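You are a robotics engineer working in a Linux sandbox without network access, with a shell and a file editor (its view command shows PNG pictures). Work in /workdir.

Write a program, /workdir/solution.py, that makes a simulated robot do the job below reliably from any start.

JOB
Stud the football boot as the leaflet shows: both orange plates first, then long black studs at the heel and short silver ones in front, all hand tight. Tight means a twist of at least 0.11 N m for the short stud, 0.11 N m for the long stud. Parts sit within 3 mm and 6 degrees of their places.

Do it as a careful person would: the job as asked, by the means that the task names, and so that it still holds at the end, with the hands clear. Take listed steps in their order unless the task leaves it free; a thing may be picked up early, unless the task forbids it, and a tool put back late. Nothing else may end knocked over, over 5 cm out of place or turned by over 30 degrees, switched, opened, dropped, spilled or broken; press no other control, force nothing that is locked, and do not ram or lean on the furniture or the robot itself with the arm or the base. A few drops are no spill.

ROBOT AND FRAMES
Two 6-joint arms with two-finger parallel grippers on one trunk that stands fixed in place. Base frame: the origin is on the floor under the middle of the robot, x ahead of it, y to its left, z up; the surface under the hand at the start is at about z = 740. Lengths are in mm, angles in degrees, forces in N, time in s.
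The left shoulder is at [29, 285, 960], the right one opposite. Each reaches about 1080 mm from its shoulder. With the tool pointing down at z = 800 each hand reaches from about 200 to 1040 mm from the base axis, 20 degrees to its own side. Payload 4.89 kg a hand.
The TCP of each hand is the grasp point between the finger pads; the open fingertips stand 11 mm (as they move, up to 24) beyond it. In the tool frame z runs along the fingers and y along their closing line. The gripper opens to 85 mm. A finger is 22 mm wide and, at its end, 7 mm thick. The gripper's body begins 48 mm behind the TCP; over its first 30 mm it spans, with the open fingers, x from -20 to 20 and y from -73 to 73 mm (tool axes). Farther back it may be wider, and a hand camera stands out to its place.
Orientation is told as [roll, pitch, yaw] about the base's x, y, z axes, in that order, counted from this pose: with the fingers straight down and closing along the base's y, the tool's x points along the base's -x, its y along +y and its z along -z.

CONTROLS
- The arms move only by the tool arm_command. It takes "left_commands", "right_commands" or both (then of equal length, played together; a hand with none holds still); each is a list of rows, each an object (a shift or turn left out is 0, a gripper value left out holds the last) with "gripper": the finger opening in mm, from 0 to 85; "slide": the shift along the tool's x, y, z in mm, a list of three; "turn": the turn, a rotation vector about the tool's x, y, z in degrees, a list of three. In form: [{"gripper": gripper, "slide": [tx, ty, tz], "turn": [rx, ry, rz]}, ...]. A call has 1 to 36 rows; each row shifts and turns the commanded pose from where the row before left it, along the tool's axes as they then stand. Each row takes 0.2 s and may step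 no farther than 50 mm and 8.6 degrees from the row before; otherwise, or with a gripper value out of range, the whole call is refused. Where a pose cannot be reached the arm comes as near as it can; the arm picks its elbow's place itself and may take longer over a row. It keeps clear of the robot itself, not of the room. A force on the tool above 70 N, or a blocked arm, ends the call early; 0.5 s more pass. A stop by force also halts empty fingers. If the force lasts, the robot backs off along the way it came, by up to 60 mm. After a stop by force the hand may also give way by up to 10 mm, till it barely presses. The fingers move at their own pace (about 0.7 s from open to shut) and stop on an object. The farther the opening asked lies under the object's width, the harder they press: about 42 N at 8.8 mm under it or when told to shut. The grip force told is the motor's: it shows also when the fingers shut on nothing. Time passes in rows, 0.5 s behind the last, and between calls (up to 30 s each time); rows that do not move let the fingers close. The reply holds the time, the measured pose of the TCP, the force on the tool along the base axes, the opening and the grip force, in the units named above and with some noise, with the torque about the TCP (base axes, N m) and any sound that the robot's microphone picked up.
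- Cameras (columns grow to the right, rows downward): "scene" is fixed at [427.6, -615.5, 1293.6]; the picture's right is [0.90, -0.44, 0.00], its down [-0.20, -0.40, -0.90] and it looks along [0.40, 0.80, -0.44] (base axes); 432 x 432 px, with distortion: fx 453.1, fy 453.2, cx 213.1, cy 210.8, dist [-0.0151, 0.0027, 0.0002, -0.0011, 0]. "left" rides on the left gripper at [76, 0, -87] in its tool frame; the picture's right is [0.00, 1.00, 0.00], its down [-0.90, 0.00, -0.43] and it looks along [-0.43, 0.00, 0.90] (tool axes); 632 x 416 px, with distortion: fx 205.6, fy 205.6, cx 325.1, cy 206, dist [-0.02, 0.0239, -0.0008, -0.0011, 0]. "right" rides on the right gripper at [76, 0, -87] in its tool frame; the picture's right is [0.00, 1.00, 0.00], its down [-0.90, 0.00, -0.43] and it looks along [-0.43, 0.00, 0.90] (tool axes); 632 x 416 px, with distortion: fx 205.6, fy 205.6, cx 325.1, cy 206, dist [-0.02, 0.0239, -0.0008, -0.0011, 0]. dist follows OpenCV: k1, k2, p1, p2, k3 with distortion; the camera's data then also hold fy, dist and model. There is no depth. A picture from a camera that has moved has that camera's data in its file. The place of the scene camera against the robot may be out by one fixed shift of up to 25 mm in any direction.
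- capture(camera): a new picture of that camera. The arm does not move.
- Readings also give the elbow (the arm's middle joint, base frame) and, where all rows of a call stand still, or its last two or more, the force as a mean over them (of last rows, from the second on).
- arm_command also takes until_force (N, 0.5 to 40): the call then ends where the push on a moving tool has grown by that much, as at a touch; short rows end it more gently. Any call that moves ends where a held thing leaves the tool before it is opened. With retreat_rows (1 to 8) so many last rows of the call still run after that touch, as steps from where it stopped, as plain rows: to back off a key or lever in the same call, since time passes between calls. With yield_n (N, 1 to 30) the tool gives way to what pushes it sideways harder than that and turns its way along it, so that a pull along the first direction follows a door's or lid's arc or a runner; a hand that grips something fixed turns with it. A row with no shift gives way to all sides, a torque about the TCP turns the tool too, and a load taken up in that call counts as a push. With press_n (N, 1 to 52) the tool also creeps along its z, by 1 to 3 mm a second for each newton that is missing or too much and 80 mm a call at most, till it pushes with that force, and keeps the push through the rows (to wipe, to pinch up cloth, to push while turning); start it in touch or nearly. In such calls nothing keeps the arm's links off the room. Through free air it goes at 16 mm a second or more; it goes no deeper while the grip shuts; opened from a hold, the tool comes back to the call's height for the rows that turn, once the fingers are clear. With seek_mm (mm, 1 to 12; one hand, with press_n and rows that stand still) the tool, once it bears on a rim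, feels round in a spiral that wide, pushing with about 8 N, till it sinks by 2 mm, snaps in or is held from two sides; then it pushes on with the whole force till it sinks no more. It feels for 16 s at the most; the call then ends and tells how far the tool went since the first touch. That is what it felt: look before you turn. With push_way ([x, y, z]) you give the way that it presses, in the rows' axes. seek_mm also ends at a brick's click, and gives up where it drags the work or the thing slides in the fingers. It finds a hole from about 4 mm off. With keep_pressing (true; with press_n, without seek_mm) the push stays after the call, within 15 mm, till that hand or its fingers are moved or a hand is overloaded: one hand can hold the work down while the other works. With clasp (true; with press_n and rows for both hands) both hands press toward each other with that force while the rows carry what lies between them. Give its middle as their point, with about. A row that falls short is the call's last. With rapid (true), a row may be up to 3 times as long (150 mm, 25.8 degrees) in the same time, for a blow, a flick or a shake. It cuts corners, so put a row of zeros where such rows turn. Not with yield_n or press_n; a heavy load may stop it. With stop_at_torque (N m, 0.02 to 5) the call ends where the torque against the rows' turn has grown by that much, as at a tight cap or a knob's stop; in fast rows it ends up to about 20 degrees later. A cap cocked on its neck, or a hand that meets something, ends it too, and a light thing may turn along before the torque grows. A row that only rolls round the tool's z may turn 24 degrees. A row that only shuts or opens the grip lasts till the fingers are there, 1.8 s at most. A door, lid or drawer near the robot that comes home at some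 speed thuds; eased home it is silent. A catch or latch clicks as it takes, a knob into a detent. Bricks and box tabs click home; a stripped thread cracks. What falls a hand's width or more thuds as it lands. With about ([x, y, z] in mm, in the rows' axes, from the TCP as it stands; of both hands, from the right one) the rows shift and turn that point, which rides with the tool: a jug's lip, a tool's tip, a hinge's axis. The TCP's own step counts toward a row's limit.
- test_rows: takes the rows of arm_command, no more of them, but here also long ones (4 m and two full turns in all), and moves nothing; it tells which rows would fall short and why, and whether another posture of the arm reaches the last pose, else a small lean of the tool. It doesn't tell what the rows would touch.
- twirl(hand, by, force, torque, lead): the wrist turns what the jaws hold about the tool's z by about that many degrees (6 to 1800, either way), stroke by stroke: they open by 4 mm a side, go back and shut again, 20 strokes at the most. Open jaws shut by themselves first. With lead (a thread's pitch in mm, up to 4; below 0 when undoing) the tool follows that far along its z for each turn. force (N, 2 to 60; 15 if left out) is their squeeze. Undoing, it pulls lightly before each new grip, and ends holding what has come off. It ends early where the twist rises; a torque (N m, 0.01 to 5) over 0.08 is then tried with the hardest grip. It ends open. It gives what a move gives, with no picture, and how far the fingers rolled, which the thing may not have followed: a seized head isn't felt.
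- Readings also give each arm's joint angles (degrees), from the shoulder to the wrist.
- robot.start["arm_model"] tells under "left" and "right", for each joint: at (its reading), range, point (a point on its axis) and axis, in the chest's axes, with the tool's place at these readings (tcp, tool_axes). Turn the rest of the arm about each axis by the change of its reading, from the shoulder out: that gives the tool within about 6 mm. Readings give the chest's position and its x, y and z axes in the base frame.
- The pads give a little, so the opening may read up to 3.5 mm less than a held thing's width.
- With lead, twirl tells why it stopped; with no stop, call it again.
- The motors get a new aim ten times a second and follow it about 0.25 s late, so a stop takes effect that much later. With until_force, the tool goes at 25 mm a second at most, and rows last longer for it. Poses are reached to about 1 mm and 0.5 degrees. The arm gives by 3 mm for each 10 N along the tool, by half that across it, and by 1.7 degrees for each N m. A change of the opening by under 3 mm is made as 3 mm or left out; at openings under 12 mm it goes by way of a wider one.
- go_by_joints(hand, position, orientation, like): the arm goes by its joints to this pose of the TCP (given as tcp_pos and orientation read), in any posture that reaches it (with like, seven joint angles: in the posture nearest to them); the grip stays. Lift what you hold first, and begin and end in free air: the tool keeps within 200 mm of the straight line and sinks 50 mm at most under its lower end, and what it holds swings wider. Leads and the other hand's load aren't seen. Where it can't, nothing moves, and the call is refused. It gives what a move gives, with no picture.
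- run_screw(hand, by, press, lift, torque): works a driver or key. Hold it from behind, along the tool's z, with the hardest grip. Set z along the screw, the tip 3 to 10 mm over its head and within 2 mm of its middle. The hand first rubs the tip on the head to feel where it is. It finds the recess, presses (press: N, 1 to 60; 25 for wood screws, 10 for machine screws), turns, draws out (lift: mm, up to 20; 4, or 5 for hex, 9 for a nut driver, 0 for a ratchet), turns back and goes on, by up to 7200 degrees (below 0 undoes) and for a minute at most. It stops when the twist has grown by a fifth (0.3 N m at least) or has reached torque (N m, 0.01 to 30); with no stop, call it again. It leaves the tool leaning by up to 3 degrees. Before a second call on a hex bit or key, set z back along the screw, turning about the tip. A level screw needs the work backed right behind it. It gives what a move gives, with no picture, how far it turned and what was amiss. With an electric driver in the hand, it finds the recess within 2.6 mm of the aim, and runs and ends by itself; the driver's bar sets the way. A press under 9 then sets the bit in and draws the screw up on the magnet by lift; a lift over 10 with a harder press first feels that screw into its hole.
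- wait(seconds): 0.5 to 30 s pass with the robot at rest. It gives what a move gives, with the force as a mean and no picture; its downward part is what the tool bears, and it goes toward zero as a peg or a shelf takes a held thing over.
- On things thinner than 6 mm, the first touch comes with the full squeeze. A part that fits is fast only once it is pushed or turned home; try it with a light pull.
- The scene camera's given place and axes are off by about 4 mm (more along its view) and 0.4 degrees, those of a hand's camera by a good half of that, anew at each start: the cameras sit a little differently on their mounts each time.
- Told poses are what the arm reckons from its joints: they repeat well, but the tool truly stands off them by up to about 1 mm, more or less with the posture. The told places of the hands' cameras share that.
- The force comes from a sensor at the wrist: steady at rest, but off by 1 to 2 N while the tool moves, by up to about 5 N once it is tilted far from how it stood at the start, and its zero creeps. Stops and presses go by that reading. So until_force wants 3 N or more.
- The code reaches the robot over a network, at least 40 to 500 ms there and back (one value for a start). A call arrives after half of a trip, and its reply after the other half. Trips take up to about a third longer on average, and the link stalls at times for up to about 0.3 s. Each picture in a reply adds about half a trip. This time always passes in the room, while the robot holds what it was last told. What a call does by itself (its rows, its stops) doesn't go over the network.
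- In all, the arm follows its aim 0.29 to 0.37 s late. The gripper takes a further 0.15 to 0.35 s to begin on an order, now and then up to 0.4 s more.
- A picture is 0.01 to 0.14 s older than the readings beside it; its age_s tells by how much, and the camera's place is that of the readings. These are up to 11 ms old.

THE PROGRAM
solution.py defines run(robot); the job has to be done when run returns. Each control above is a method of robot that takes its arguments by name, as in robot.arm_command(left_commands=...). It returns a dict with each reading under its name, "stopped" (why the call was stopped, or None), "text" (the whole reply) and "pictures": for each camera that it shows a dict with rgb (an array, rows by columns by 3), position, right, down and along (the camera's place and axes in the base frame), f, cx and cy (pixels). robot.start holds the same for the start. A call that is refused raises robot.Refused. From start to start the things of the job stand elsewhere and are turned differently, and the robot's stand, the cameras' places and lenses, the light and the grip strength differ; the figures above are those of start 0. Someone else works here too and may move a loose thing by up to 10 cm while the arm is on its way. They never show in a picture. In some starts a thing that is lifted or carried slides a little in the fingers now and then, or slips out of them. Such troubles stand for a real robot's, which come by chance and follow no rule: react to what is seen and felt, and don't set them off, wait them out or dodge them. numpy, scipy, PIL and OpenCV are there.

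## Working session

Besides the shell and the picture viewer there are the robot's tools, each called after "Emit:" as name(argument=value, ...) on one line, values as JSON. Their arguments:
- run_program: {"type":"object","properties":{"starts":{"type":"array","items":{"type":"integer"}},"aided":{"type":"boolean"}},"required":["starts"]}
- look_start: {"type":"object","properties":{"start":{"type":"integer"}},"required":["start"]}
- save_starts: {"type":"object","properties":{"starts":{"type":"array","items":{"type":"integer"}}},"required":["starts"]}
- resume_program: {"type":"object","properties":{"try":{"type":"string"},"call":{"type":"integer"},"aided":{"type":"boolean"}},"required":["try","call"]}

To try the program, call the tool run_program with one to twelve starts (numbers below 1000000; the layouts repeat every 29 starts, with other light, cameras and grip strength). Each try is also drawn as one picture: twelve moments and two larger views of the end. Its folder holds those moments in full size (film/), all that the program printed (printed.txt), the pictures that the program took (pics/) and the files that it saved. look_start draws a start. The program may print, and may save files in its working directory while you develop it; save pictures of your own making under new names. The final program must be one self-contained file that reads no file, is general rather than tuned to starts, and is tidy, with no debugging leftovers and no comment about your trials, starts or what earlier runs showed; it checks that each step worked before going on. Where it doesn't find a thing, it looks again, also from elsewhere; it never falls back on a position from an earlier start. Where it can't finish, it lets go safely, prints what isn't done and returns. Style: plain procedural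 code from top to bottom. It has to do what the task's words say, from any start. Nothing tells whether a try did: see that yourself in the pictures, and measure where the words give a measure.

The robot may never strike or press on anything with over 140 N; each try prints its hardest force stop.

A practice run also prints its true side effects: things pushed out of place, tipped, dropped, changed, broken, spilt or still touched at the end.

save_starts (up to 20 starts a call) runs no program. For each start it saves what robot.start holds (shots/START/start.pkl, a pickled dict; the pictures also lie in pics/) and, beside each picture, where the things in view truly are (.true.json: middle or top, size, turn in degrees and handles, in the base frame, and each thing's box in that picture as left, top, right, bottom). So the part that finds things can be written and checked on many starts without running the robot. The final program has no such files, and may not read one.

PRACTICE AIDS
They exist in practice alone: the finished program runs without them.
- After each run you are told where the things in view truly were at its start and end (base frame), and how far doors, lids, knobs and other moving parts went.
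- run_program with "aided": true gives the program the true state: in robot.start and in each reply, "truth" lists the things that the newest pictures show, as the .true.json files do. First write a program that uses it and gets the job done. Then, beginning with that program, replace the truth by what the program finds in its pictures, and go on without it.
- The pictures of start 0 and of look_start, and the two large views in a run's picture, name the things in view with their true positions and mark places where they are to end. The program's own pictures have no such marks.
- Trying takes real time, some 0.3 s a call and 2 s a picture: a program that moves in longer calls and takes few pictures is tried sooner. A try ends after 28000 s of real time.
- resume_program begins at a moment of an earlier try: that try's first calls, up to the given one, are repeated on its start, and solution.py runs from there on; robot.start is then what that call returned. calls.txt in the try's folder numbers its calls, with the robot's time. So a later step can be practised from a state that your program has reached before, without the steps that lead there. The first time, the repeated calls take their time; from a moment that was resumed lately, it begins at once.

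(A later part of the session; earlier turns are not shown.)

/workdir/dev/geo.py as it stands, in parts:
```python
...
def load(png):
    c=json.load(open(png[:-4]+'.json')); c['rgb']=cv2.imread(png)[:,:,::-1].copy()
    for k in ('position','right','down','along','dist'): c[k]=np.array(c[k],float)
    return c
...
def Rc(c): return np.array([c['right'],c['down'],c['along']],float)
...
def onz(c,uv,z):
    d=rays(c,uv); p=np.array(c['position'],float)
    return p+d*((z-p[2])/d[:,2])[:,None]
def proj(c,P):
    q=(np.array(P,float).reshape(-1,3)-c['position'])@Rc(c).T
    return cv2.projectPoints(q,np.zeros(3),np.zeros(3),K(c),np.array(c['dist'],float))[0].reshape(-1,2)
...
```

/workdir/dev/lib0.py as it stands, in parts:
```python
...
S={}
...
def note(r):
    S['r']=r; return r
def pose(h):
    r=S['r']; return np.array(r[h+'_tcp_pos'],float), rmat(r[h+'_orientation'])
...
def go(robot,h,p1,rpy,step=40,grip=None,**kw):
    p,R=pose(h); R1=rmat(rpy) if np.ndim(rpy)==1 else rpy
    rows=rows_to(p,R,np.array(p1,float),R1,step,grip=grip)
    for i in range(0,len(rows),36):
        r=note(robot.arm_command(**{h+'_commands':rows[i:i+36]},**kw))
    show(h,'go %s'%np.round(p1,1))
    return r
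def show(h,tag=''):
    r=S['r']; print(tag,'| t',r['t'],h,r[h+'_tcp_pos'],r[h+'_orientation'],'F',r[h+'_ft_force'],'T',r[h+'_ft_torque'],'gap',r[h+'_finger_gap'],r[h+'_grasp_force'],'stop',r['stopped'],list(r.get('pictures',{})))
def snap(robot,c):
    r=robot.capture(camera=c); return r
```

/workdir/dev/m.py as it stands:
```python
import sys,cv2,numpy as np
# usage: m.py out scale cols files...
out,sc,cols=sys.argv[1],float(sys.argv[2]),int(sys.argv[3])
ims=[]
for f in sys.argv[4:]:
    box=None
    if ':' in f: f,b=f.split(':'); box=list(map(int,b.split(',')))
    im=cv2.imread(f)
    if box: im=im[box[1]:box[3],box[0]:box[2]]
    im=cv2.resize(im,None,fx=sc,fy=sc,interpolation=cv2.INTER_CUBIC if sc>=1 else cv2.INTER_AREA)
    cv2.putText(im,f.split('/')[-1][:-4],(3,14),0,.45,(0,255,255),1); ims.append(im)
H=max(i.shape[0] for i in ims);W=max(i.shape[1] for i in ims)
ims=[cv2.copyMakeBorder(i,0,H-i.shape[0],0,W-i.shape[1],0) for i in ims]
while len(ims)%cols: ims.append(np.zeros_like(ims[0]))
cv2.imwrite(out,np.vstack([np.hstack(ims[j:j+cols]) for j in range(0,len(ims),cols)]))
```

View /workdir/v/a.png

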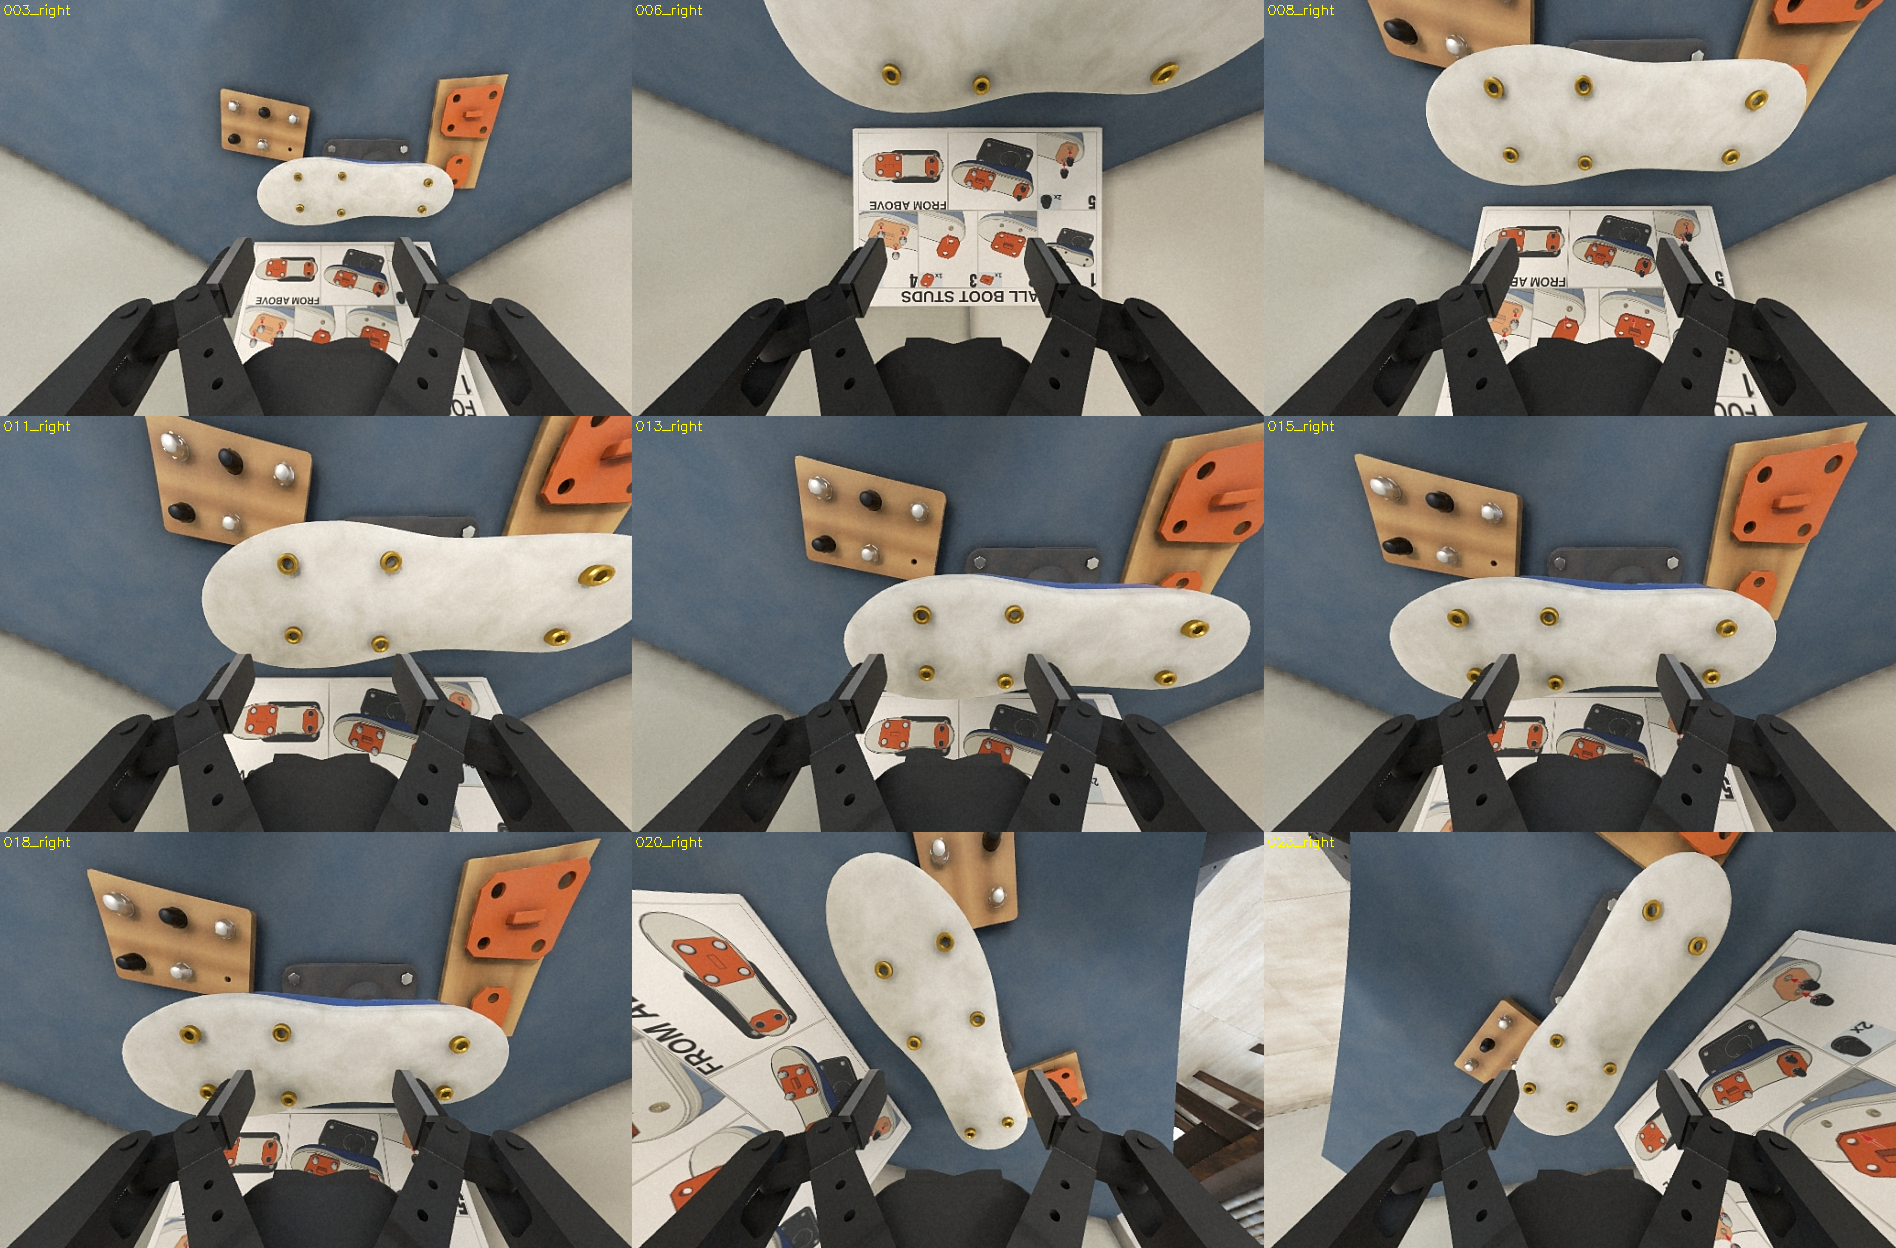

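View /workdir/v/b.png

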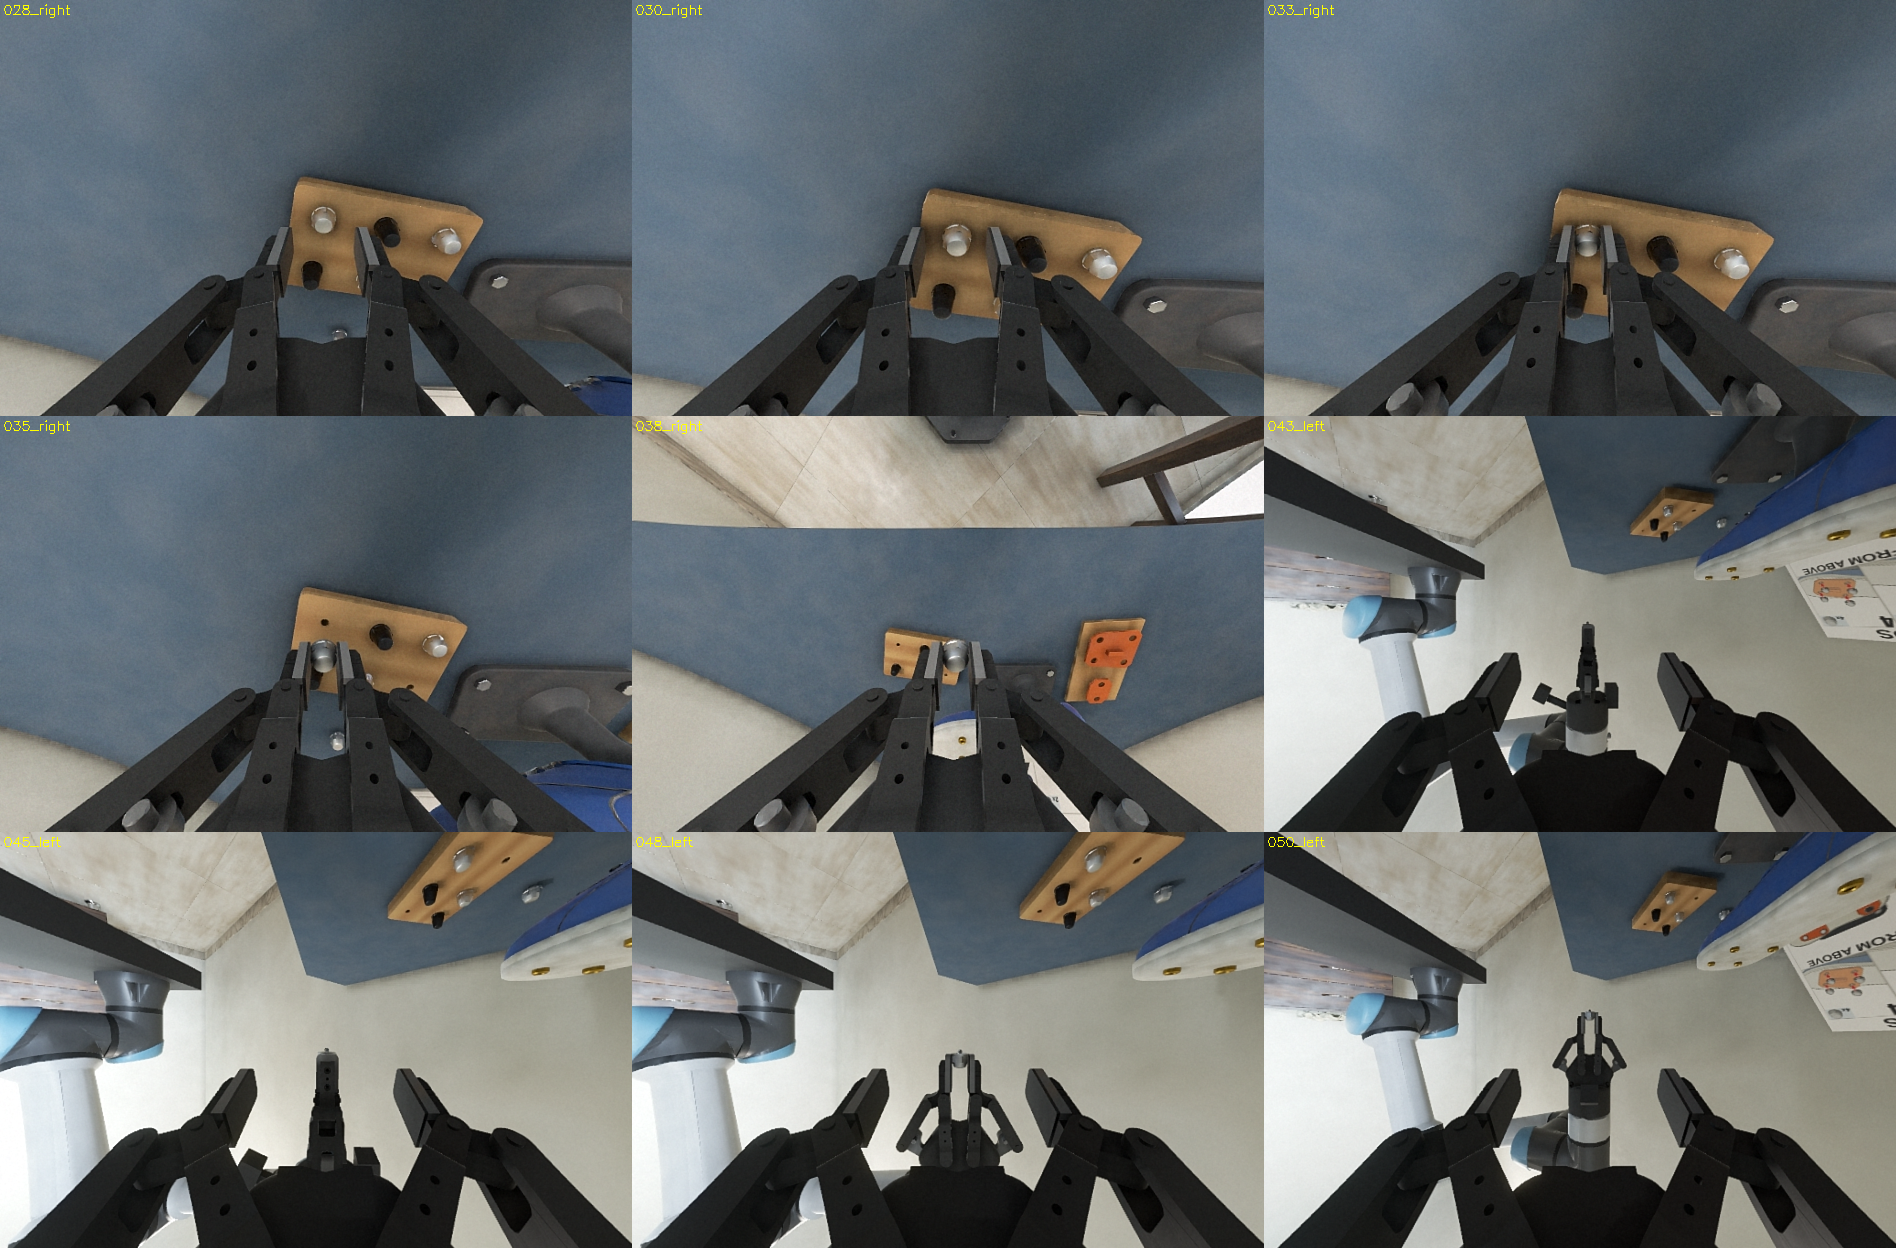

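```bash
cd /workdir; cat > dev/e1.py <<'E'
import json
def run(robot):
    note(robot.start)
    pl,pr=pose('left')[0],pose('right')[0]
    y=(pl[1]+pr[1])/2+50
    go(robot,'left',[700,y+220,1080],[0,-15,0]); r=snap(robot,'left'); T=list(r['truth'])
    go(robot,'right',[700,y-220,1080],[0,-15,0]); r=snap(robot,'right'); T+=list(r['truth'])
    json.dump(T,open('truth.json','w'))
E
cat dev/lib0.py dev/e1.py > solution.py
```

```text
(no output)
```

Emit:
run_program(starts=[29,30,31], aided=true)

```text
start 29: the program ran to its end; ended at 4 s after 4 calls; force stops 0; side effects: none; picture: runs/006_start29/film.png
truly, at the start (base frame, mm): forefoot plate middle [739.0, 244.0, 768.0], turned -87.0 degrees; heel plate middle [842.0, 251.0, 762.0], turned -87.0 degrees; short stud middle [746.0, -61.0, 765.0], turned -101.0 degrees; short stud middle [727.0, -159.0, 765.0], turned -101.0 degrees; short stud middle [897.0, -141.0, 750.0], turned 120.0 degrees; short stud middle [789.0, -120.0, 765.0], turned -101.0 degrees; long stud middle [736.0, -110.0, 768.0], turned -101.0 degrees; long stud middle [779.0, -169.0, 768.0], turned -101.0 degrees
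truly, at the end (base frame, mm): forefoot plate middle [739.0, 244.0, 768.0], turned -87.0 degrees; heel plate middle [842.0, 251.0, 762.0], turned -87.0 degrees; short stud middle [746.0, -61.0, 765.0], turned -101.0 degrees; short stud middle [727.0, -159.0, 765.0], turned -101.0 degrees; short stud middle [897.0, -141.0, 750.0], turned 120.0 degrees; short stud middle [789.0, -120.0, 765.0], turned -101.0 degrees; long stud middle [736.0, -110.0, 768.0], turned -101.0 degrees; long stud middle [779.0, -169.0, 768.0], turned -101.0 degrees; stud holder middle [763.0, -115.0, 750.0], turned -101.0 degrees; plate rest middle [784.0, 248.0, 750.0], turned -87.0 degrees
go [ 700.  292. 1080.] | t 1.9 left [699.4, 292.3, 1080.0] [0.0, -14.7, -0.1] F [0.4, 0.0, 0.7] T [0.01, 0.09, -0.02] gap 85.2 0.0 stop None []
go [ 700. -148. 1080.] | t 4.0 right [700.4, -147.5, 1079.9] [0.0, -14.7, 0.0] F [-0.1, -0.2, -1.2] T [0.03, -0.06, 0.0] gap 85.2 0.0 stop None []

start 30: the program ran to its end; ended at 4 s after 4 calls; force stops 0; side effects: none; picture: runs/006_start30/film.png
truly, at the start (base frame, mm): forefoot plate middle [812.0, 530.0, 768.0], turned -107.0 degrees; heel plate middle [911.0, 501.0, 762.0], turned -107.0 degrees; short stud middle [711.0, 75.0, 765.0], turned -72.0 degrees; short stud middle [741.0, -20.0, 765.0], turned -72.0 degrees; short stud middle [907.0, 110.0, 750.0], turned 22.0 degrees; short stud middle [778.0, 44.0, 765.0], turned -72.0 degrees; long stud middle [726.0, 27.0, 768.0], turned -72.0 degrees; long stud middle [793.0, -4.0, 768.0], turned -72.0 degrees; stud holder middle [752.0, 35.0, 750.0], turned -72.0 degrees
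truly, at the end (base frame, mm): forefoot plate middle [812.0, 530.0, 768.0], turned -107.0 degrees; heel plate middle [911.0, 501.0, 762.0], turned -107.0 degrees; short stud middle [711.0, 75.0, 765.0], turned -72.0 degrees; short stud middle [741.0, -20.0, 765.0], turned -72.0 degrees; short stud middle [907.0, 110.0, 750.0], turned 22.0 degrees; short stud middle [778.0, 44.0, 765.0], turned -72.0 degrees; long stud middle [726.0, 27.0, 768.0], turned -72.0 degrees; long stud middle [793.0, -4.0, 768.0], turned -72.0 degrees; stud holder middle [752.0, 35.0, 750.0], turned -72.0 degrees; plate rest middle [855.0, 518.0, 750.0], turned -107.0 degrees
go [ 700.  370. 1080.] | t 1.7 left [699.7, 369.7, 1079.8] [0.0, -14.8, 0.0] F [0.3, 0.1, -0.3] T [-0.03, 0.05, 0.02] gap 85.1 0.0 stop None []
go [ 700.   -69.9 1080. ] | t 3.5 right [700.1, -69.4, 1079.6] [-0.2, -14.8, -0.1] F [-0.2, 0.9, -0.4] T [-0.12, -0.02, -0.03] gap 85.1 0.1 stop None []

start 31: the program ran to its end; ended at 4 s after 4 calls; force stops 0; side effects: none; picture: runs/006_start31/film.png
truly, at the start (base frame, mm): forefoot plate middle [797.0, 382.0, 768.0], turned -67.0 degrees; heel plate middle [891.0, 423.0, 762.0], turned -67.0 degrees; short stud middle [737.0, -60.0, 765.0], turned -59.0 degrees; short stud middle [789.0, -146.0, 765.0], turned -59.0 degrees; short stud middle [841.0, 4.0, 749.0], turned 120.0 degrees; short stud middle [809.0, -75.0, 765.0], turned -59.0 degrees; long stud middle [763.0, -103.0, 768.0], turned -59.0 degrees; long stud middle [835.0, -118.0, 768.0], turned -59.0 degrees; plate rest middle [838.0, 400.0, 750.0], turned -67.0 degrees; stud holder middle [786.0, -89.0, 750.0], turned -59.0 degrees
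truly, at the end (base frame, mm): forefoot plate middle [797.0, 382.0, 768.0], turned -67.0 degrees; heel plate middle [891.0, 423.0, 762.0], turned -67.0 degrees; short stud middle [737.0, -60.0, 765.0], turned -59.0 degrees; short stud middle [789.0, -146.0, 765.0], turned -59.0 degrees; short stud middle [841.0, 4.0, 749.0], turned 120.0 degrees; short stud middle [809.0, -75.0, 765.0], turned -59.0 degrees; long stud middle [763.0, -103.0, 768.0], turned -59.0 degrees; long stud middle [835.0, -118.0, 768.0], turned -59.0 degrees; stud holder middle [786.0, -89.0, 750.0], turned -59.0 degrees; plate rest middle [838.0, 400.0, 750.0], turned -67.0 degrees
go [ 700.   336.1 1080. ] | t 1.4 left [699.8, 336.3, 1080.2] [0.1, -15.0, 0.0] F [-1.2, -0.7, -1.4] T [0.1, -0.24, 0.04] gap 85.1 0.1 stop None []
go [ 700.  -103.9 1080. ] | t 3.5 right [699.7, -104.5, 1080.3] [0.0, -14.9, -0.1] F [-0.9, 0.9, -0.9] T [-0.13, -0.15, -0.03] gap 85.1 0.1 stop None []
```

```bash
cd /workdir; P=runs/005_start0/pics; Q=runs/004_start0/pics; python3 dev/m.py v/a.png 8 3 $P/011_right.png:360,120,420,170 $P/013_right.png:535,190,595,240 $P/048_left.png:298,210,358,260 $P/045_left.png:298,210,358,260 $P/030_right.png:295,215,355,265 $P/033_right.png:295,215,355,265 $P/035_right.png:355,200,415,250 $P/045_left.png:410,45,470,95 $P/045_left.png:500,35,560,85
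```

```text
(no output)
```

View /workdir/v/a.png

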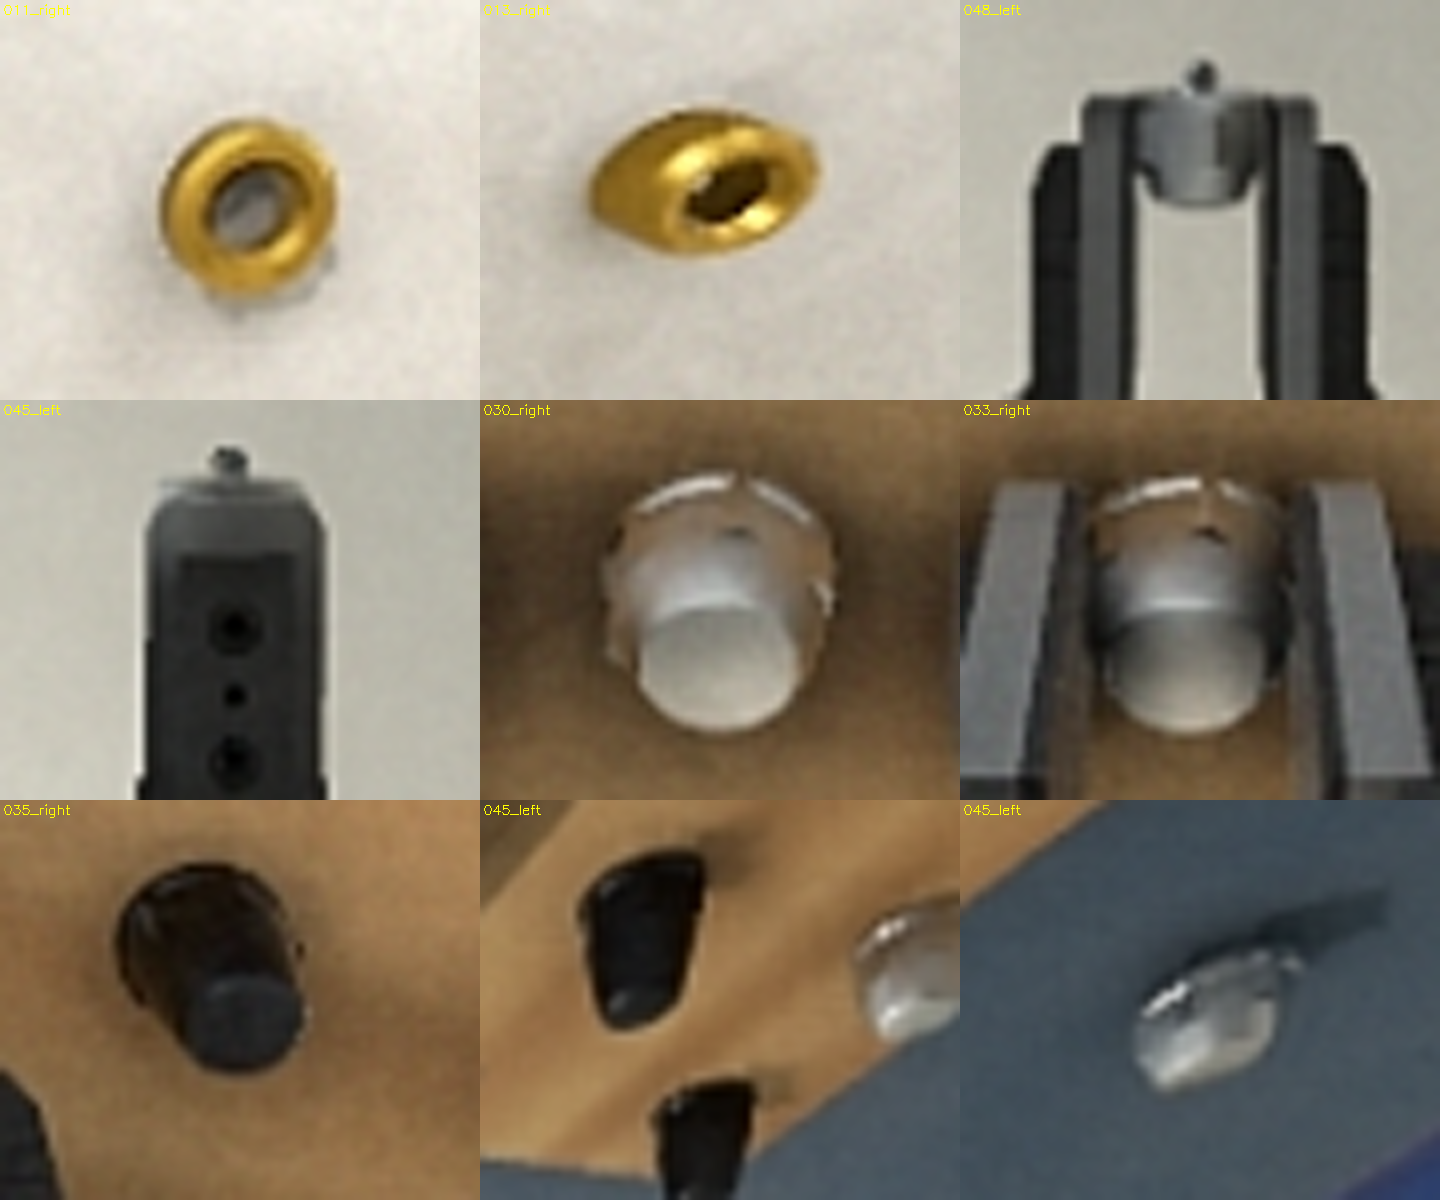

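```bash
cd /workdir; cat > dev/a.py <<'E'
from geo import *
from scipy.optimize import least_squares
from scipy.spatial.transform import Rotation as Rot
np.set_printoptions(precision=2,suppress=True,linewidth=150)
def brass(c,amin=6):
    im=c['rgb'].astype(np.float32); r,g,b=im[...,0],im[...,1],im[...,2]
    m=((g-b)>0.45*g)&(g>0.6*r)&(g>35)&(r>g*.95)
    m=cv2.morphologyEx(m.astype(np.uint8),cv2.MORPH_CLOSE,np.ones((3,3),np.uint8))
    out=[]
    for k in cv2.findContours(m,cv2.RETR_EXTERNAL,cv2.CHAIN_APPROX_NONE)[0]:
        h=cv2.convexHull(k); mm=np.zeros_like(m); cv2.fillPoly(mm,[h],1); a=mm.sum()
        if a<amin or a>1200: continue
        ring=(cv2.dilate(mm,np.ones((7,7),np.uint8))-cv2.dilate(mm,np.ones((3,3),np.uint8)))>0
        col=np.median(im[ring],0)
        if col.min()<90 or col[2]<.6*col[0]: continue
        ys,xs=np.nonzero(mm); out.append((xs.mean(),ys.mean()))
    return np.array(out)
if __name__=='__main__':
    P0=np.array([[815,129],[855,129],[806,14],[859,14],[810,-40],[855,-40]],float); P0=np.c_[P0,np.full(6,884)]
    cs=[load(f'runs/005_start0/pics/{n:03d}_right.png') for n in (3,8,11,13,15,18,20,23)]
    obs=[]
    for i,c in enumerate(cs):
        uv=brass(c); W=onz(c,uv,884)
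        for j in range(6):
            d=np.linalg.norm(W-P0[j],axis=1)
            if d.min()<10: obs.append((i,j,uv[d.argmin()]))
    def res(x):
        P=x[:18].reshape(6,3); out=[]
        for i,j,uv in obs:
            c=dict(cs[i]); R=Rc(c); c['position']=c['position']+x[18:21]@R; R=Rot.from_rotvec(x[21:24],degrees=True).as_matrix()@R
            c['right'],c['down'],c['along']=R
            out+=list(proj(c,P[j])[0]-uv)
        return np.r_[out,x[18:21]/2*.3,x[21:24]/.25*.3]
    s=least_squares(res,np.r_[P0.ravel(),np.zeros(6)],loss='soft_l1',f_scale=.5)
    print(len(obs),s.x[:18].reshape(6,3),s.x[18:],np.std(s.fun))
    c=load('runs/004_start0/pics/027_left.png')
    im=c['rgb'].astype(np.float32); r,g,b=im[...,0],im[...,1],im[...,2]
    m=((r>1.55*g)&(r>2*b)&(r>110)).astype(np.uint8)
    ks,hi=cv2.findContours(m,cv2.RETR_CCOMP,cv2.CHAIN_APPROX_NONE)
    for k,h in zip(ks,hi[0]):
        if cv2.contourArea(k)<60: continue
        W=onz(c,k[:,0,:],765)[:,:2].astype(np.float32)
        if h[3]<0:
            o=np.array([739,244]) if len(k)>300 else np.array([842,251])
            a=np.radians(-87);Rr=np.array([[np.cos(a),-np.sin(a)],[np.sin(a),np.cos(a)]])
            print('outline',((cv2.approxPolyDP(W,1.5,True)[:,0]-o)@Rr).round(1).tolist())
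        else:
            e=cv2.fitEllipse(W); o=np.array([739,244]) if e[0][0]<800 else np.array([842,251]); print('hole',(np.array(e[0])-o)@Rr,np.array(e[1]))
E
python3 dev/a.py; cp dev/a.py dev/brass0.py; python3 dev/m.py v/a.png 3 2 runs/004_start0/pics/027_left.png:230,110,410,330 runs/004_start0/pics/033_left.png:140,150,350,260
```

```text
30 [[818.57 133.78 892.9 ]
 [858.84 134.04 892.21]
 [809.61  18.85 893.03]
 [863.59  18.62 892.48]
 [810.7  -39.22 892.74]
 [856.19 -39.14 893.32]] [ 1.13 -0.17 -4.13  0.13  0.   -0.08] 0.22108098992399575
outline [[-3.7, -36.9], [12.1, -36.6], [22.3, -23.2], [23.3, 17.5], [14.2, 29.7], [8.1, 31.6], [-8.3, 30.9], [-19.5, 16.9], [-19.5, -22.2], [-9.8, -35.5]]
hole [ 2.02 18.92] [11.86 13.24]
hole [  1.64 -20.09] [12.42 12.95]
outline [[-42.0, -29.6], [-35.0, -37.0], [32.9, -34.8], [43.4, -22.6], [44.1, 25.4], [34.3, 35.3], [-35.9, 41.9], [-42.0, 34.5], [-43.2, 27.2]]
hole [-27.71  28.62] [10.52 12.13]
hole [28.08 21.83] [11.15 12.51]
hole [ 27.78 -22.5 ] [11.76 12.25]
hole [-27.99 -23.41] [11.09 12.72]
```

View /workdir/v/a.png

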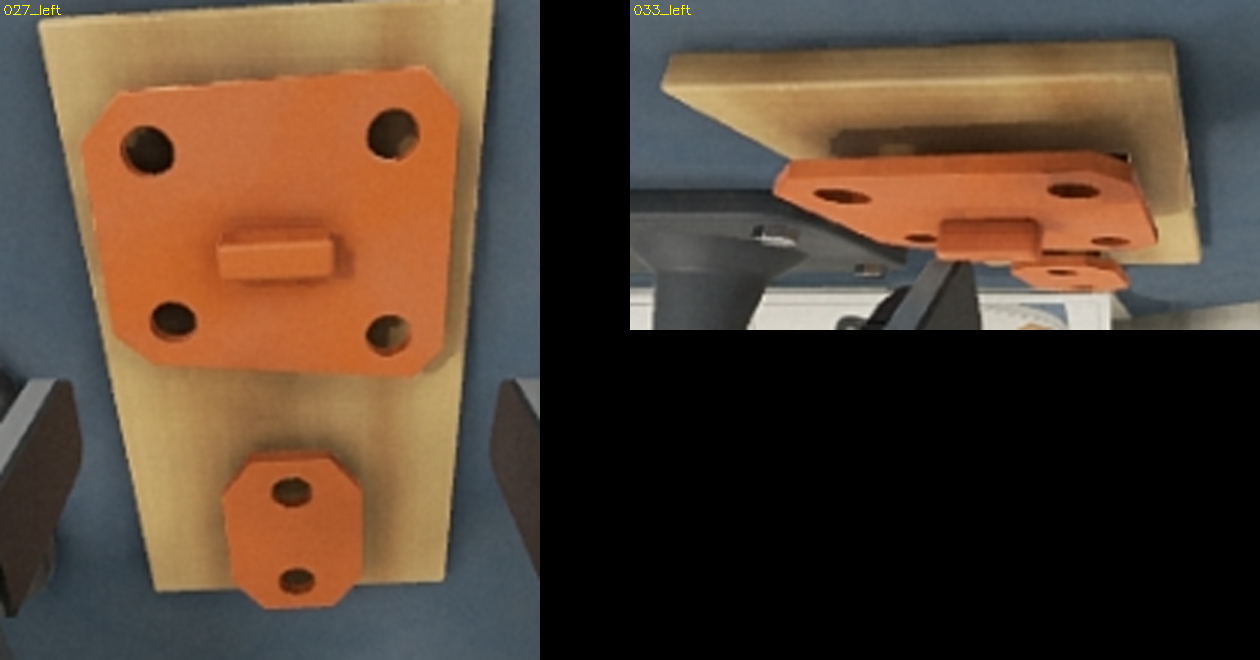

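```bash
cd /workdir; cat > dev/a.py <<'E'
from geo import *
from brass0 import brass
import itertools
np.set_printoptions(precision=1,suppress=True,linewidth=170)
PAT=np.array([[-144,-18.3],[-144,21.7],[-29,-25],[-29,29],[29,-23],[29,23]],float)
def fit(W,tol):
    best=(0,0,None)
    for i,j in itertools.permutations(range(len(W)),2):
        for a,b in itertools.combinations(range(6),2):
            d=W[j]-W[i];e=PAT[b]-PAT[a]
            if abs(np.hypot(*d)-np.hypot(*e))>tol: continue
            t=np.arctan2(d[1],d[0])-np.arctan2(e[1],e[0])
            if np.sin(t)>-.5: continue
            R=np.array([[np.cos(t),-np.sin(t)],[np.sin(t),np.cos(t)]])
            Q=(PAT-(PAT[a]+PAT[b])/2)@R.T+(W[i]+W[j])/2
            D=np.linalg.norm(Q[:,None]-W[None],axis=2).min(1)
            sc=np.clip(1-(D/tol)**2,0,1).sum()
            if sc>best[0]: best=(sc,(np.degrees(t)+180)%360-180,Q)
    return best
def reach(h,p,z):
    s=1 if h=='left' else -1
    r=np.hypot(p[0]-60,p[1]-420*s); 
    return 817-np.hypot(np.sqrt(r*r-127**2)-100,z+242-960)
out={}
for i in range(29):
    s=pickle.load(open(f'shots/{i}/start.pkl','rb')); pc=s['pictures']
    Ws=[onz(pc[c],brass(pc[c],2),890)[:,:2] for c in ('left','right') if len(brass(pc[c],2))]
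    a=fit(np.vstack(Ws),6) if Ws else (0,0,None)
    uv=brass(pc['scene'],2); b=fit(onz(pc['scene'],uv,890)[:,:2],9) if len(uv)>1 else (0,0,None)
    f=a if a[0]>3.2 or a[0]>=b[0] else b
    if f[2] is None: print(i,'none'); continue
    Q=f[2]; out[i]=Q
    print(i,'%.1f %.1f'%(a[0],b[0]),'yaw %.0f'%f[1],Q[2:].mean(0),'L',np.array([reach('left',q,915) for q in Q]).astype(int),'R',np.array([reach('right',q,915) for q in Q]).astype(int), s['chest position'][2], s['arm_model']['left']['point'][0])
pickle.dump(out,open('dev/boots.pkl','wb'))
E
python3 dev/a.py; python3 - <<'E'
import pickle,numpy as np
m=pickle.load(open('/workdir/shots/0/start.pkl','rb'))['arm_model']['right']
P=np.array(m['point']);A=np.array(m['axis'])
def perp(v,a): return v-(v@a)*a
print(np.linalg.norm(perp(P[3]-P[1],A[1])),np.linalg.norm(perp(P[4]-P[3],A[1])),(P[6]-P[0])@A[1],(P[6]-P[5])@A[5],np.array(m['tcp'])[2]-P[5][2])
E
```

```text
0 4.4 5.3 yaw -92 [837.2 -13.4] L [ 85  48  47   0  18 -20] R [-37 -69  31 -13  58  18] 960.3 [60.0, 420.0, 0.0]
1 4.2 5.8 yaw -92 [837.6 199.8] L [132  93 122  71 106  63] R [-174 -202  -90 -130  -54  -89] 960.0 [60.0, 420.0, 0.0]
2 3.8 5.8 yaw -90 [873.9  88.9] L [83 45 56  7 33 -8] R [-124 -155  -51  -95  -21  -60] 960.0 [60.0, 420.0, 0.0]
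3 3.0 4.0 yaw -91 [877.1 -49.7] L [ 37   0  -3 -50 -33 -72] R [-48 -81  14 -32  37  -3] 959.9 [60.0, 420.0, 0.0]
4 4.9 5.5 yaw -91 [834.5 -10.2] L [ 89  52  51   3  22 -16] R [-36 -68  32 -12  59  19] 960.1 [60.0, 420.0, 0.0]
5 4.2 5.7 yaw -92 [840.4  -4.3] L [ 85  48  48   0  20 -18] R [-45 -76  24 -20  51  11] 960.1 [60.0, 420.0, 0.0]
6 4.9 5.1 yaw -92 [841.8 -15.2] L [ 80  43  42  -5  13 -25] R [-40 -71  28 -16  55  15] 960.0 [60.0, 420.0, 0.0]
7 2.0 2.0 yaw -91 [838.4 -13.4] L [ 85  48  46   0  17 -21] R [-37 -69  31 -14  57  17] 960.0 [60.0, 420.0, 0.0]
8 3.7 3.9 yaw -90 [801.5 -40.5] L [110  75  64  19  32  -4] R [  9 -22  76  30 100  60] 960.0 [60.0, 420.0, 0.0]
9 2.9 0.0 yaw -91 [827.7 -19.3] L [ 93  56  52   5  23 -15] R [-25 -57  43  -2  69  29] 959.8 [60.0, 420.0, 0.0]
10 2.9 3.5 yaw -87 [782.5   5.6] L [151 116 104  59  70  33] R [  3 -28  70  24  95  55] 959.8 [60.0, 420.0, 0.0]
11 1.9 5.8 yaw -91 [ 861.4 -138.3] L [  15  -19  -36  -80  -70 -107] R [  9 -24  64  15  82  40] 960.0 [60.0, 420.0, 0.0]
12 5.9 0.0 yaw -91 [836.6 200.7] L [135  96 124  73 107  64] R [-172 -200  -89 -130  -54  -89] 959.8 [60.0, 420.0, 0.0]
13 5.9 4.8 yaw -91 [836.4  61.1] L [110  72  80  31  54  14] R [ -80 -110   -5  -49   23  -14] 959.9 [60.0, 420.0, 0.0]
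14 2.0 2.0 yaw -87 [836.5 160. ] L [140 102 115  65  91  50] R [-136 -166  -61 -104  -30  -69] 960.0 [60.0, 420.0, 0.0]
15 2.9 5.8 yaw -91 [841.7 135.9] L [122  83 101  51  80  38] R [-131 -161  -53  -95  -20  -57] 960.1 [60.0, 420.0, 0.0]
16 2.8 4.1 yaw -92 [854.1  46.6] L [87 49 58  9 33 -7] R [ -86 -117  -13  -57   16  -22] 959.9 [60.0, 420.0, 0.0]
17 5.4 4.7 yaw -91 [880.7  18.8] L [ 57  19  23 -24  -2 -43] R [ -89 -121  -20  -66    6  -33] 960.0 [60.0, 420.0, 0.0]
18 5.7 5.7 yaw -91 [834.9  -7.9] L [ 89  52  51   4  23 -16] R [-38 -69  31 -14  57  18] 959.9 [60.0, 420.0, 0.0]
19 2.9 4.9 yaw -91 [866.3 -65.8] L [ 40   4  -2 -49 -33 -71] R [-31 -64  31 -16  53  12] 960.1 [60.0, 420.0, 0.0]
20 4.8 2.9 yaw -90 [837.3 -76.9] L [ 63  27  16 -29 -16 -53] R [  0 -33  61  14  83  42] 960.0 [60.0, 420.0, 0.0]
21 3.5 5.5 yaw -91 [838.1 127.3] L [123  85 102  52  80  39] R [-124 -153  -45  -87  -12  -49] 960.0 [60.0, 420.0, 0.0]
22 2.8 0.0 yaw -91 [804.2 -40.7] L [106  69  62  16  30  -7] R [  5 -26  73  27  98  58] 960.2 [60.0, 420.0, 0.0]
23 4.1 4.6 yaw -91 [808.3  12.8] L [122  85  84  37  55  16] R [-28 -59  43  -1  71  31] 960.1 [60.0, 420.0, 0.0]
24 4.9 5.3 yaw -92 [839.5 -80. ] L [ 56  19  12 -33 -18 -56] R [ -4 -37  60  13  83  42] 959.8 [60.0, 420.0, 0.0]
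25 3.8 3.6 yaw -91 [833.7 199.1] L [137  98 126  75 109  66] R [-170 -198  -86 -126  -51  -86] 960.1 [60.0, 420.0, 0.0]
26 5.7 5.9 yaw -92 [837.6  -7.2] L [ 86  49  49   2  21 -17] R [-41 -72  28 -16  55  15] 960.1 [60.0, 420.0, 0.0]
27 3.9 5.3 yaw -91 [802.9 -40.2] L [108  72  63  17  32  -5] R [  6 -24  74  28  99  59] 959.9 [60.0, 420.0, 0.0]
28 4.7 6.0 yaw -91 [836.9  -9.3] L [ 88  52  49   2  20 -18] R [-37 -69  30 -15  56  16] 960.0 [60.0, 420.0, 0.0]
425.0422198970333 391.9382655647539 134.02409999999998 -99.96864 -242.0
```

```bash
cd /workdir; cat >> dev/lib0.py <<'E'
def extra(r):
    print('   >>',' | '.join(l for l in r['text'].split('\n') if not l.startswith(('left_','right_','chest','t:'))))
def grip(robot,h,g):
    note(robot.arm_command(**{h+'_commands':[{'gripper':g}]})); return S['r']
def tru(robot,cam,name,near=None):
    r=robot.capture(camera=cam)
    for t in r['truth']:
        if name in t['name'] and (near is None or np.linalg.norm(np.array(t['centre'])-near)<40): print('   truth',{k:v for k,v in t.items() if k not in('box','size')})
E
cat > dev/e1.py <<'E'
def run(robot):
    note(robot.start); h='right'
    go(robot,'left',[533,350,1136],[0,0,0])
    go(robot,h,[727,-159,830],[0,0,0],grip=30)
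    for z in (796,794,792,790,788,786):
        go(robot,h,[727,-159,z],[0,0,0],step=10,grip=30); grip(robot,h,0); show(h,'  shut'); grip(robot,h,30)
    grip(robot,h,24)
    go(robot,h,[727,-159,770],[0,0,0],step=2,until_force=4)
    go(robot,h,[727,-159,787],[0,0,0],step=5); grip(robot,h,0); show(h,'  shut')
    go(robot,h,[727,-159,960],[0,0,0],step=30)
    go(robot,h,[810.7,-39.2,960],[0,0,0],step=30)
    go(robot,h,[810.7,-39.2,930],[0,0,0],step=10); snap(robot,h)
    r=go(robot,h,[810.7,-39.2,900],[0,0,0],step=2,until_force=4); extra(r); tru(robot,h,'stud',[810,-39,900])
    for i in range(6):
        r=note(robot.twirl(hand=h,by=360,force=15,torque=0.15,lead=1.0)); show(h,'twirl'); extra(r); tru(robot,h,'stud',[810,-39,900])
E
cat dev/lib0.py dev/e1.py > solution.py
```

```text
(no output)
```

Emit:
run_program(starts=[0], aided=true)

```text
start 0: the program ran to its end; ended at 195 s after 42 calls; force stops 0; side effects: none; picture: runs/007_start0/film.png
truly, at the start (base frame, mm): forefoot plate middle [739.0, 244.0, 768.0], turned -87.0 degrees; heel plate middle [842.0, 251.0, 762.0], turned -87.0 degrees; short stud middle [746.0, -61.0, 765.0], turned -101.0 degrees; short stud middle [727.0, -159.0, 765.0], turned -101.0 degrees; short stud middle [897.0, -141.0, 750.0], turned 120.0 degrees; short stud middle [789.0, -120.0, 765.0], turned -101.0 degrees; long stud middle [736.0, -110.0, 768.0], turned -101.0 degrees; long stud middle [779.0, -169.0, 768.0], turned -101.0 degrees; stud holder middle [763.0, -115.0, 750.0], turned -101.0 degrees
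truly, at the end (base frame, mm): forefoot plate middle [739.0, 244.0, 768.0], turned -87.0 degrees; heel plate middle [842.0, 251.0, 762.0], turned -87.0 degrees; short stud middle [746.0, -61.0, 765.0], turned -101.0 degrees; short stud middle [811.0, -41.0, 900.0], turned 177.0 degrees; short stud middle [897.0, -141.0, 750.0], turned 120.0 degrees; short stud middle [789.0, -120.0, 765.0], turned -101.0 degrees; long stud middle [736.0, -110.0, 768.0], turned -101.0 degrees; long stud middle [780.0, -169.0, 768.0], turned -101.0 degrees; stud holder middle [763.0, -115.0, 750.0], turned -101.0 degrees; boot leaflet middle [1116.0, 35.0, 873.0], turned -90.0 degrees; plate rest middle [784.0, 248.0, 750.0], turned -87.0 degrees
 -0.01] gap 17.6 41.4 stop stopped in row 4 (right hand): the force on the tool changed by as much as was asked; the commanded pose now lies on the row's line, as far along as the tool got []
   >> right joints allow a turn about the tool's z of: [150.0, -190.0] | stopped in row 4 (right hand): the force on the tool changed by as much as was asked; the commanded pose now lies on the row's line, as far along as the tool got
   truth {'name': 'short stud', 'centre': [811.0, -41.0, 904.0], 'yaw': -95.0, 'tilt': 0, 'foot_top_z': [894.0, 913.0]}
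twirl | t 75.8 right [810.6, -40.9, 924.9] [-0.1, -0.4, 0.2] F [-0.5, 0.1, 1.1] T [-0.02, -0.06, 0.0] gap 25.9 0.0 stop None []
   >> fingers rolled: 360.0 | strokes: 4
   truth {'name': 'short stud', 'centre': [811.0, -41.0, 903.0], 'yaw': -95.0, 'tilt': 0, 'foot_top_z': [893.0, 913.0]}
twirl | t 105.7 right [810.3, -40.6, 924.3] [-0.7, -0.7, 0.4] F [0.1, -0.9, 0.8] T [0.14, 0.02, 0.0] gap 25.9 0.1 stop None []
   >> fingers rolled: 360.0 | strokes: 4
   truth {'name': 'short stud', 'centre': [811.0, -41.0, 902.0], 'yaw': -94.0, 'tilt': 0, 'foot_top_z': [892.0, 912.0]}
twirl | t 135.3 right [810.4, -40.5, 924.3] [-1.0, -0.8, 0.2] F [0.2, 0.3, 1.5] T [-0.04, 0.03, 0.0] gap 25.9 0.1 stop None []
   >> fingers rolled: 360.0 | strokes: 4
   truth {'name': 'short stud', 'centre': [811.0, -41.0, 901.0], 'yaw': -95.0, 'tilt': 0, 'foot_top_z': [892.0, 911.0]}
twirl | t 165.3 right [810.3, -40.4, 924.5] [-1.0, -0.6, 0.4] F [0.2, 0.5, 1.2] T [-0.05, 0.03, 0.01] gap 25.6 0.1 stop None []
   >> fingers rolled: 360.0 | strokes: 4
   truth {'name': 'short stud', 'centre': [811.0, -41.0, 900.0], 'yaw': -95.0, 'tilt': 0, 'foot_top_z': [891.0, 910.0]}
twirl | t 181.5 right [810.3, -40.5, 925.2] [0.8, -1.0, -97.8] F [-0.8, -0.6, 0.5] T [0.08, -0.1, 0.01] gap 25.6 0.2 stop the twist at the wrist rose to the torque asked for []
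   >> fingers rolled: 85.0 | strokes: 3 | stopped: the twist at the wrist rose to the torque asked for
   truth {'name': 'short stud', 'centre': [811.0, -41.0, 900.0], 'yaw': -178.0, 'tilt': 0, 'foot_top_z': [891.0, 910.0]}
twirl | t 194.4 right [810.4, -40.4, 925.5] [0.9, -1.0, -107.2] F [0.3, -0.3, 1.3] T [0.06, 0.04, 0.0] gap 25.2 0.0 stop the twist at the wrist rose to the torque asked for []
   >> fingers rolled: 1.0 | strokes: 2 | stopped: the twist at the wrist rose to the torque asked for
   truth {'name': 'short stud', 'centre': [811.0, -41.0, 900.0], 'yaw': 177.0, 'tilt': 0, 'foot_top_z': [891.0, 910.0]}
```

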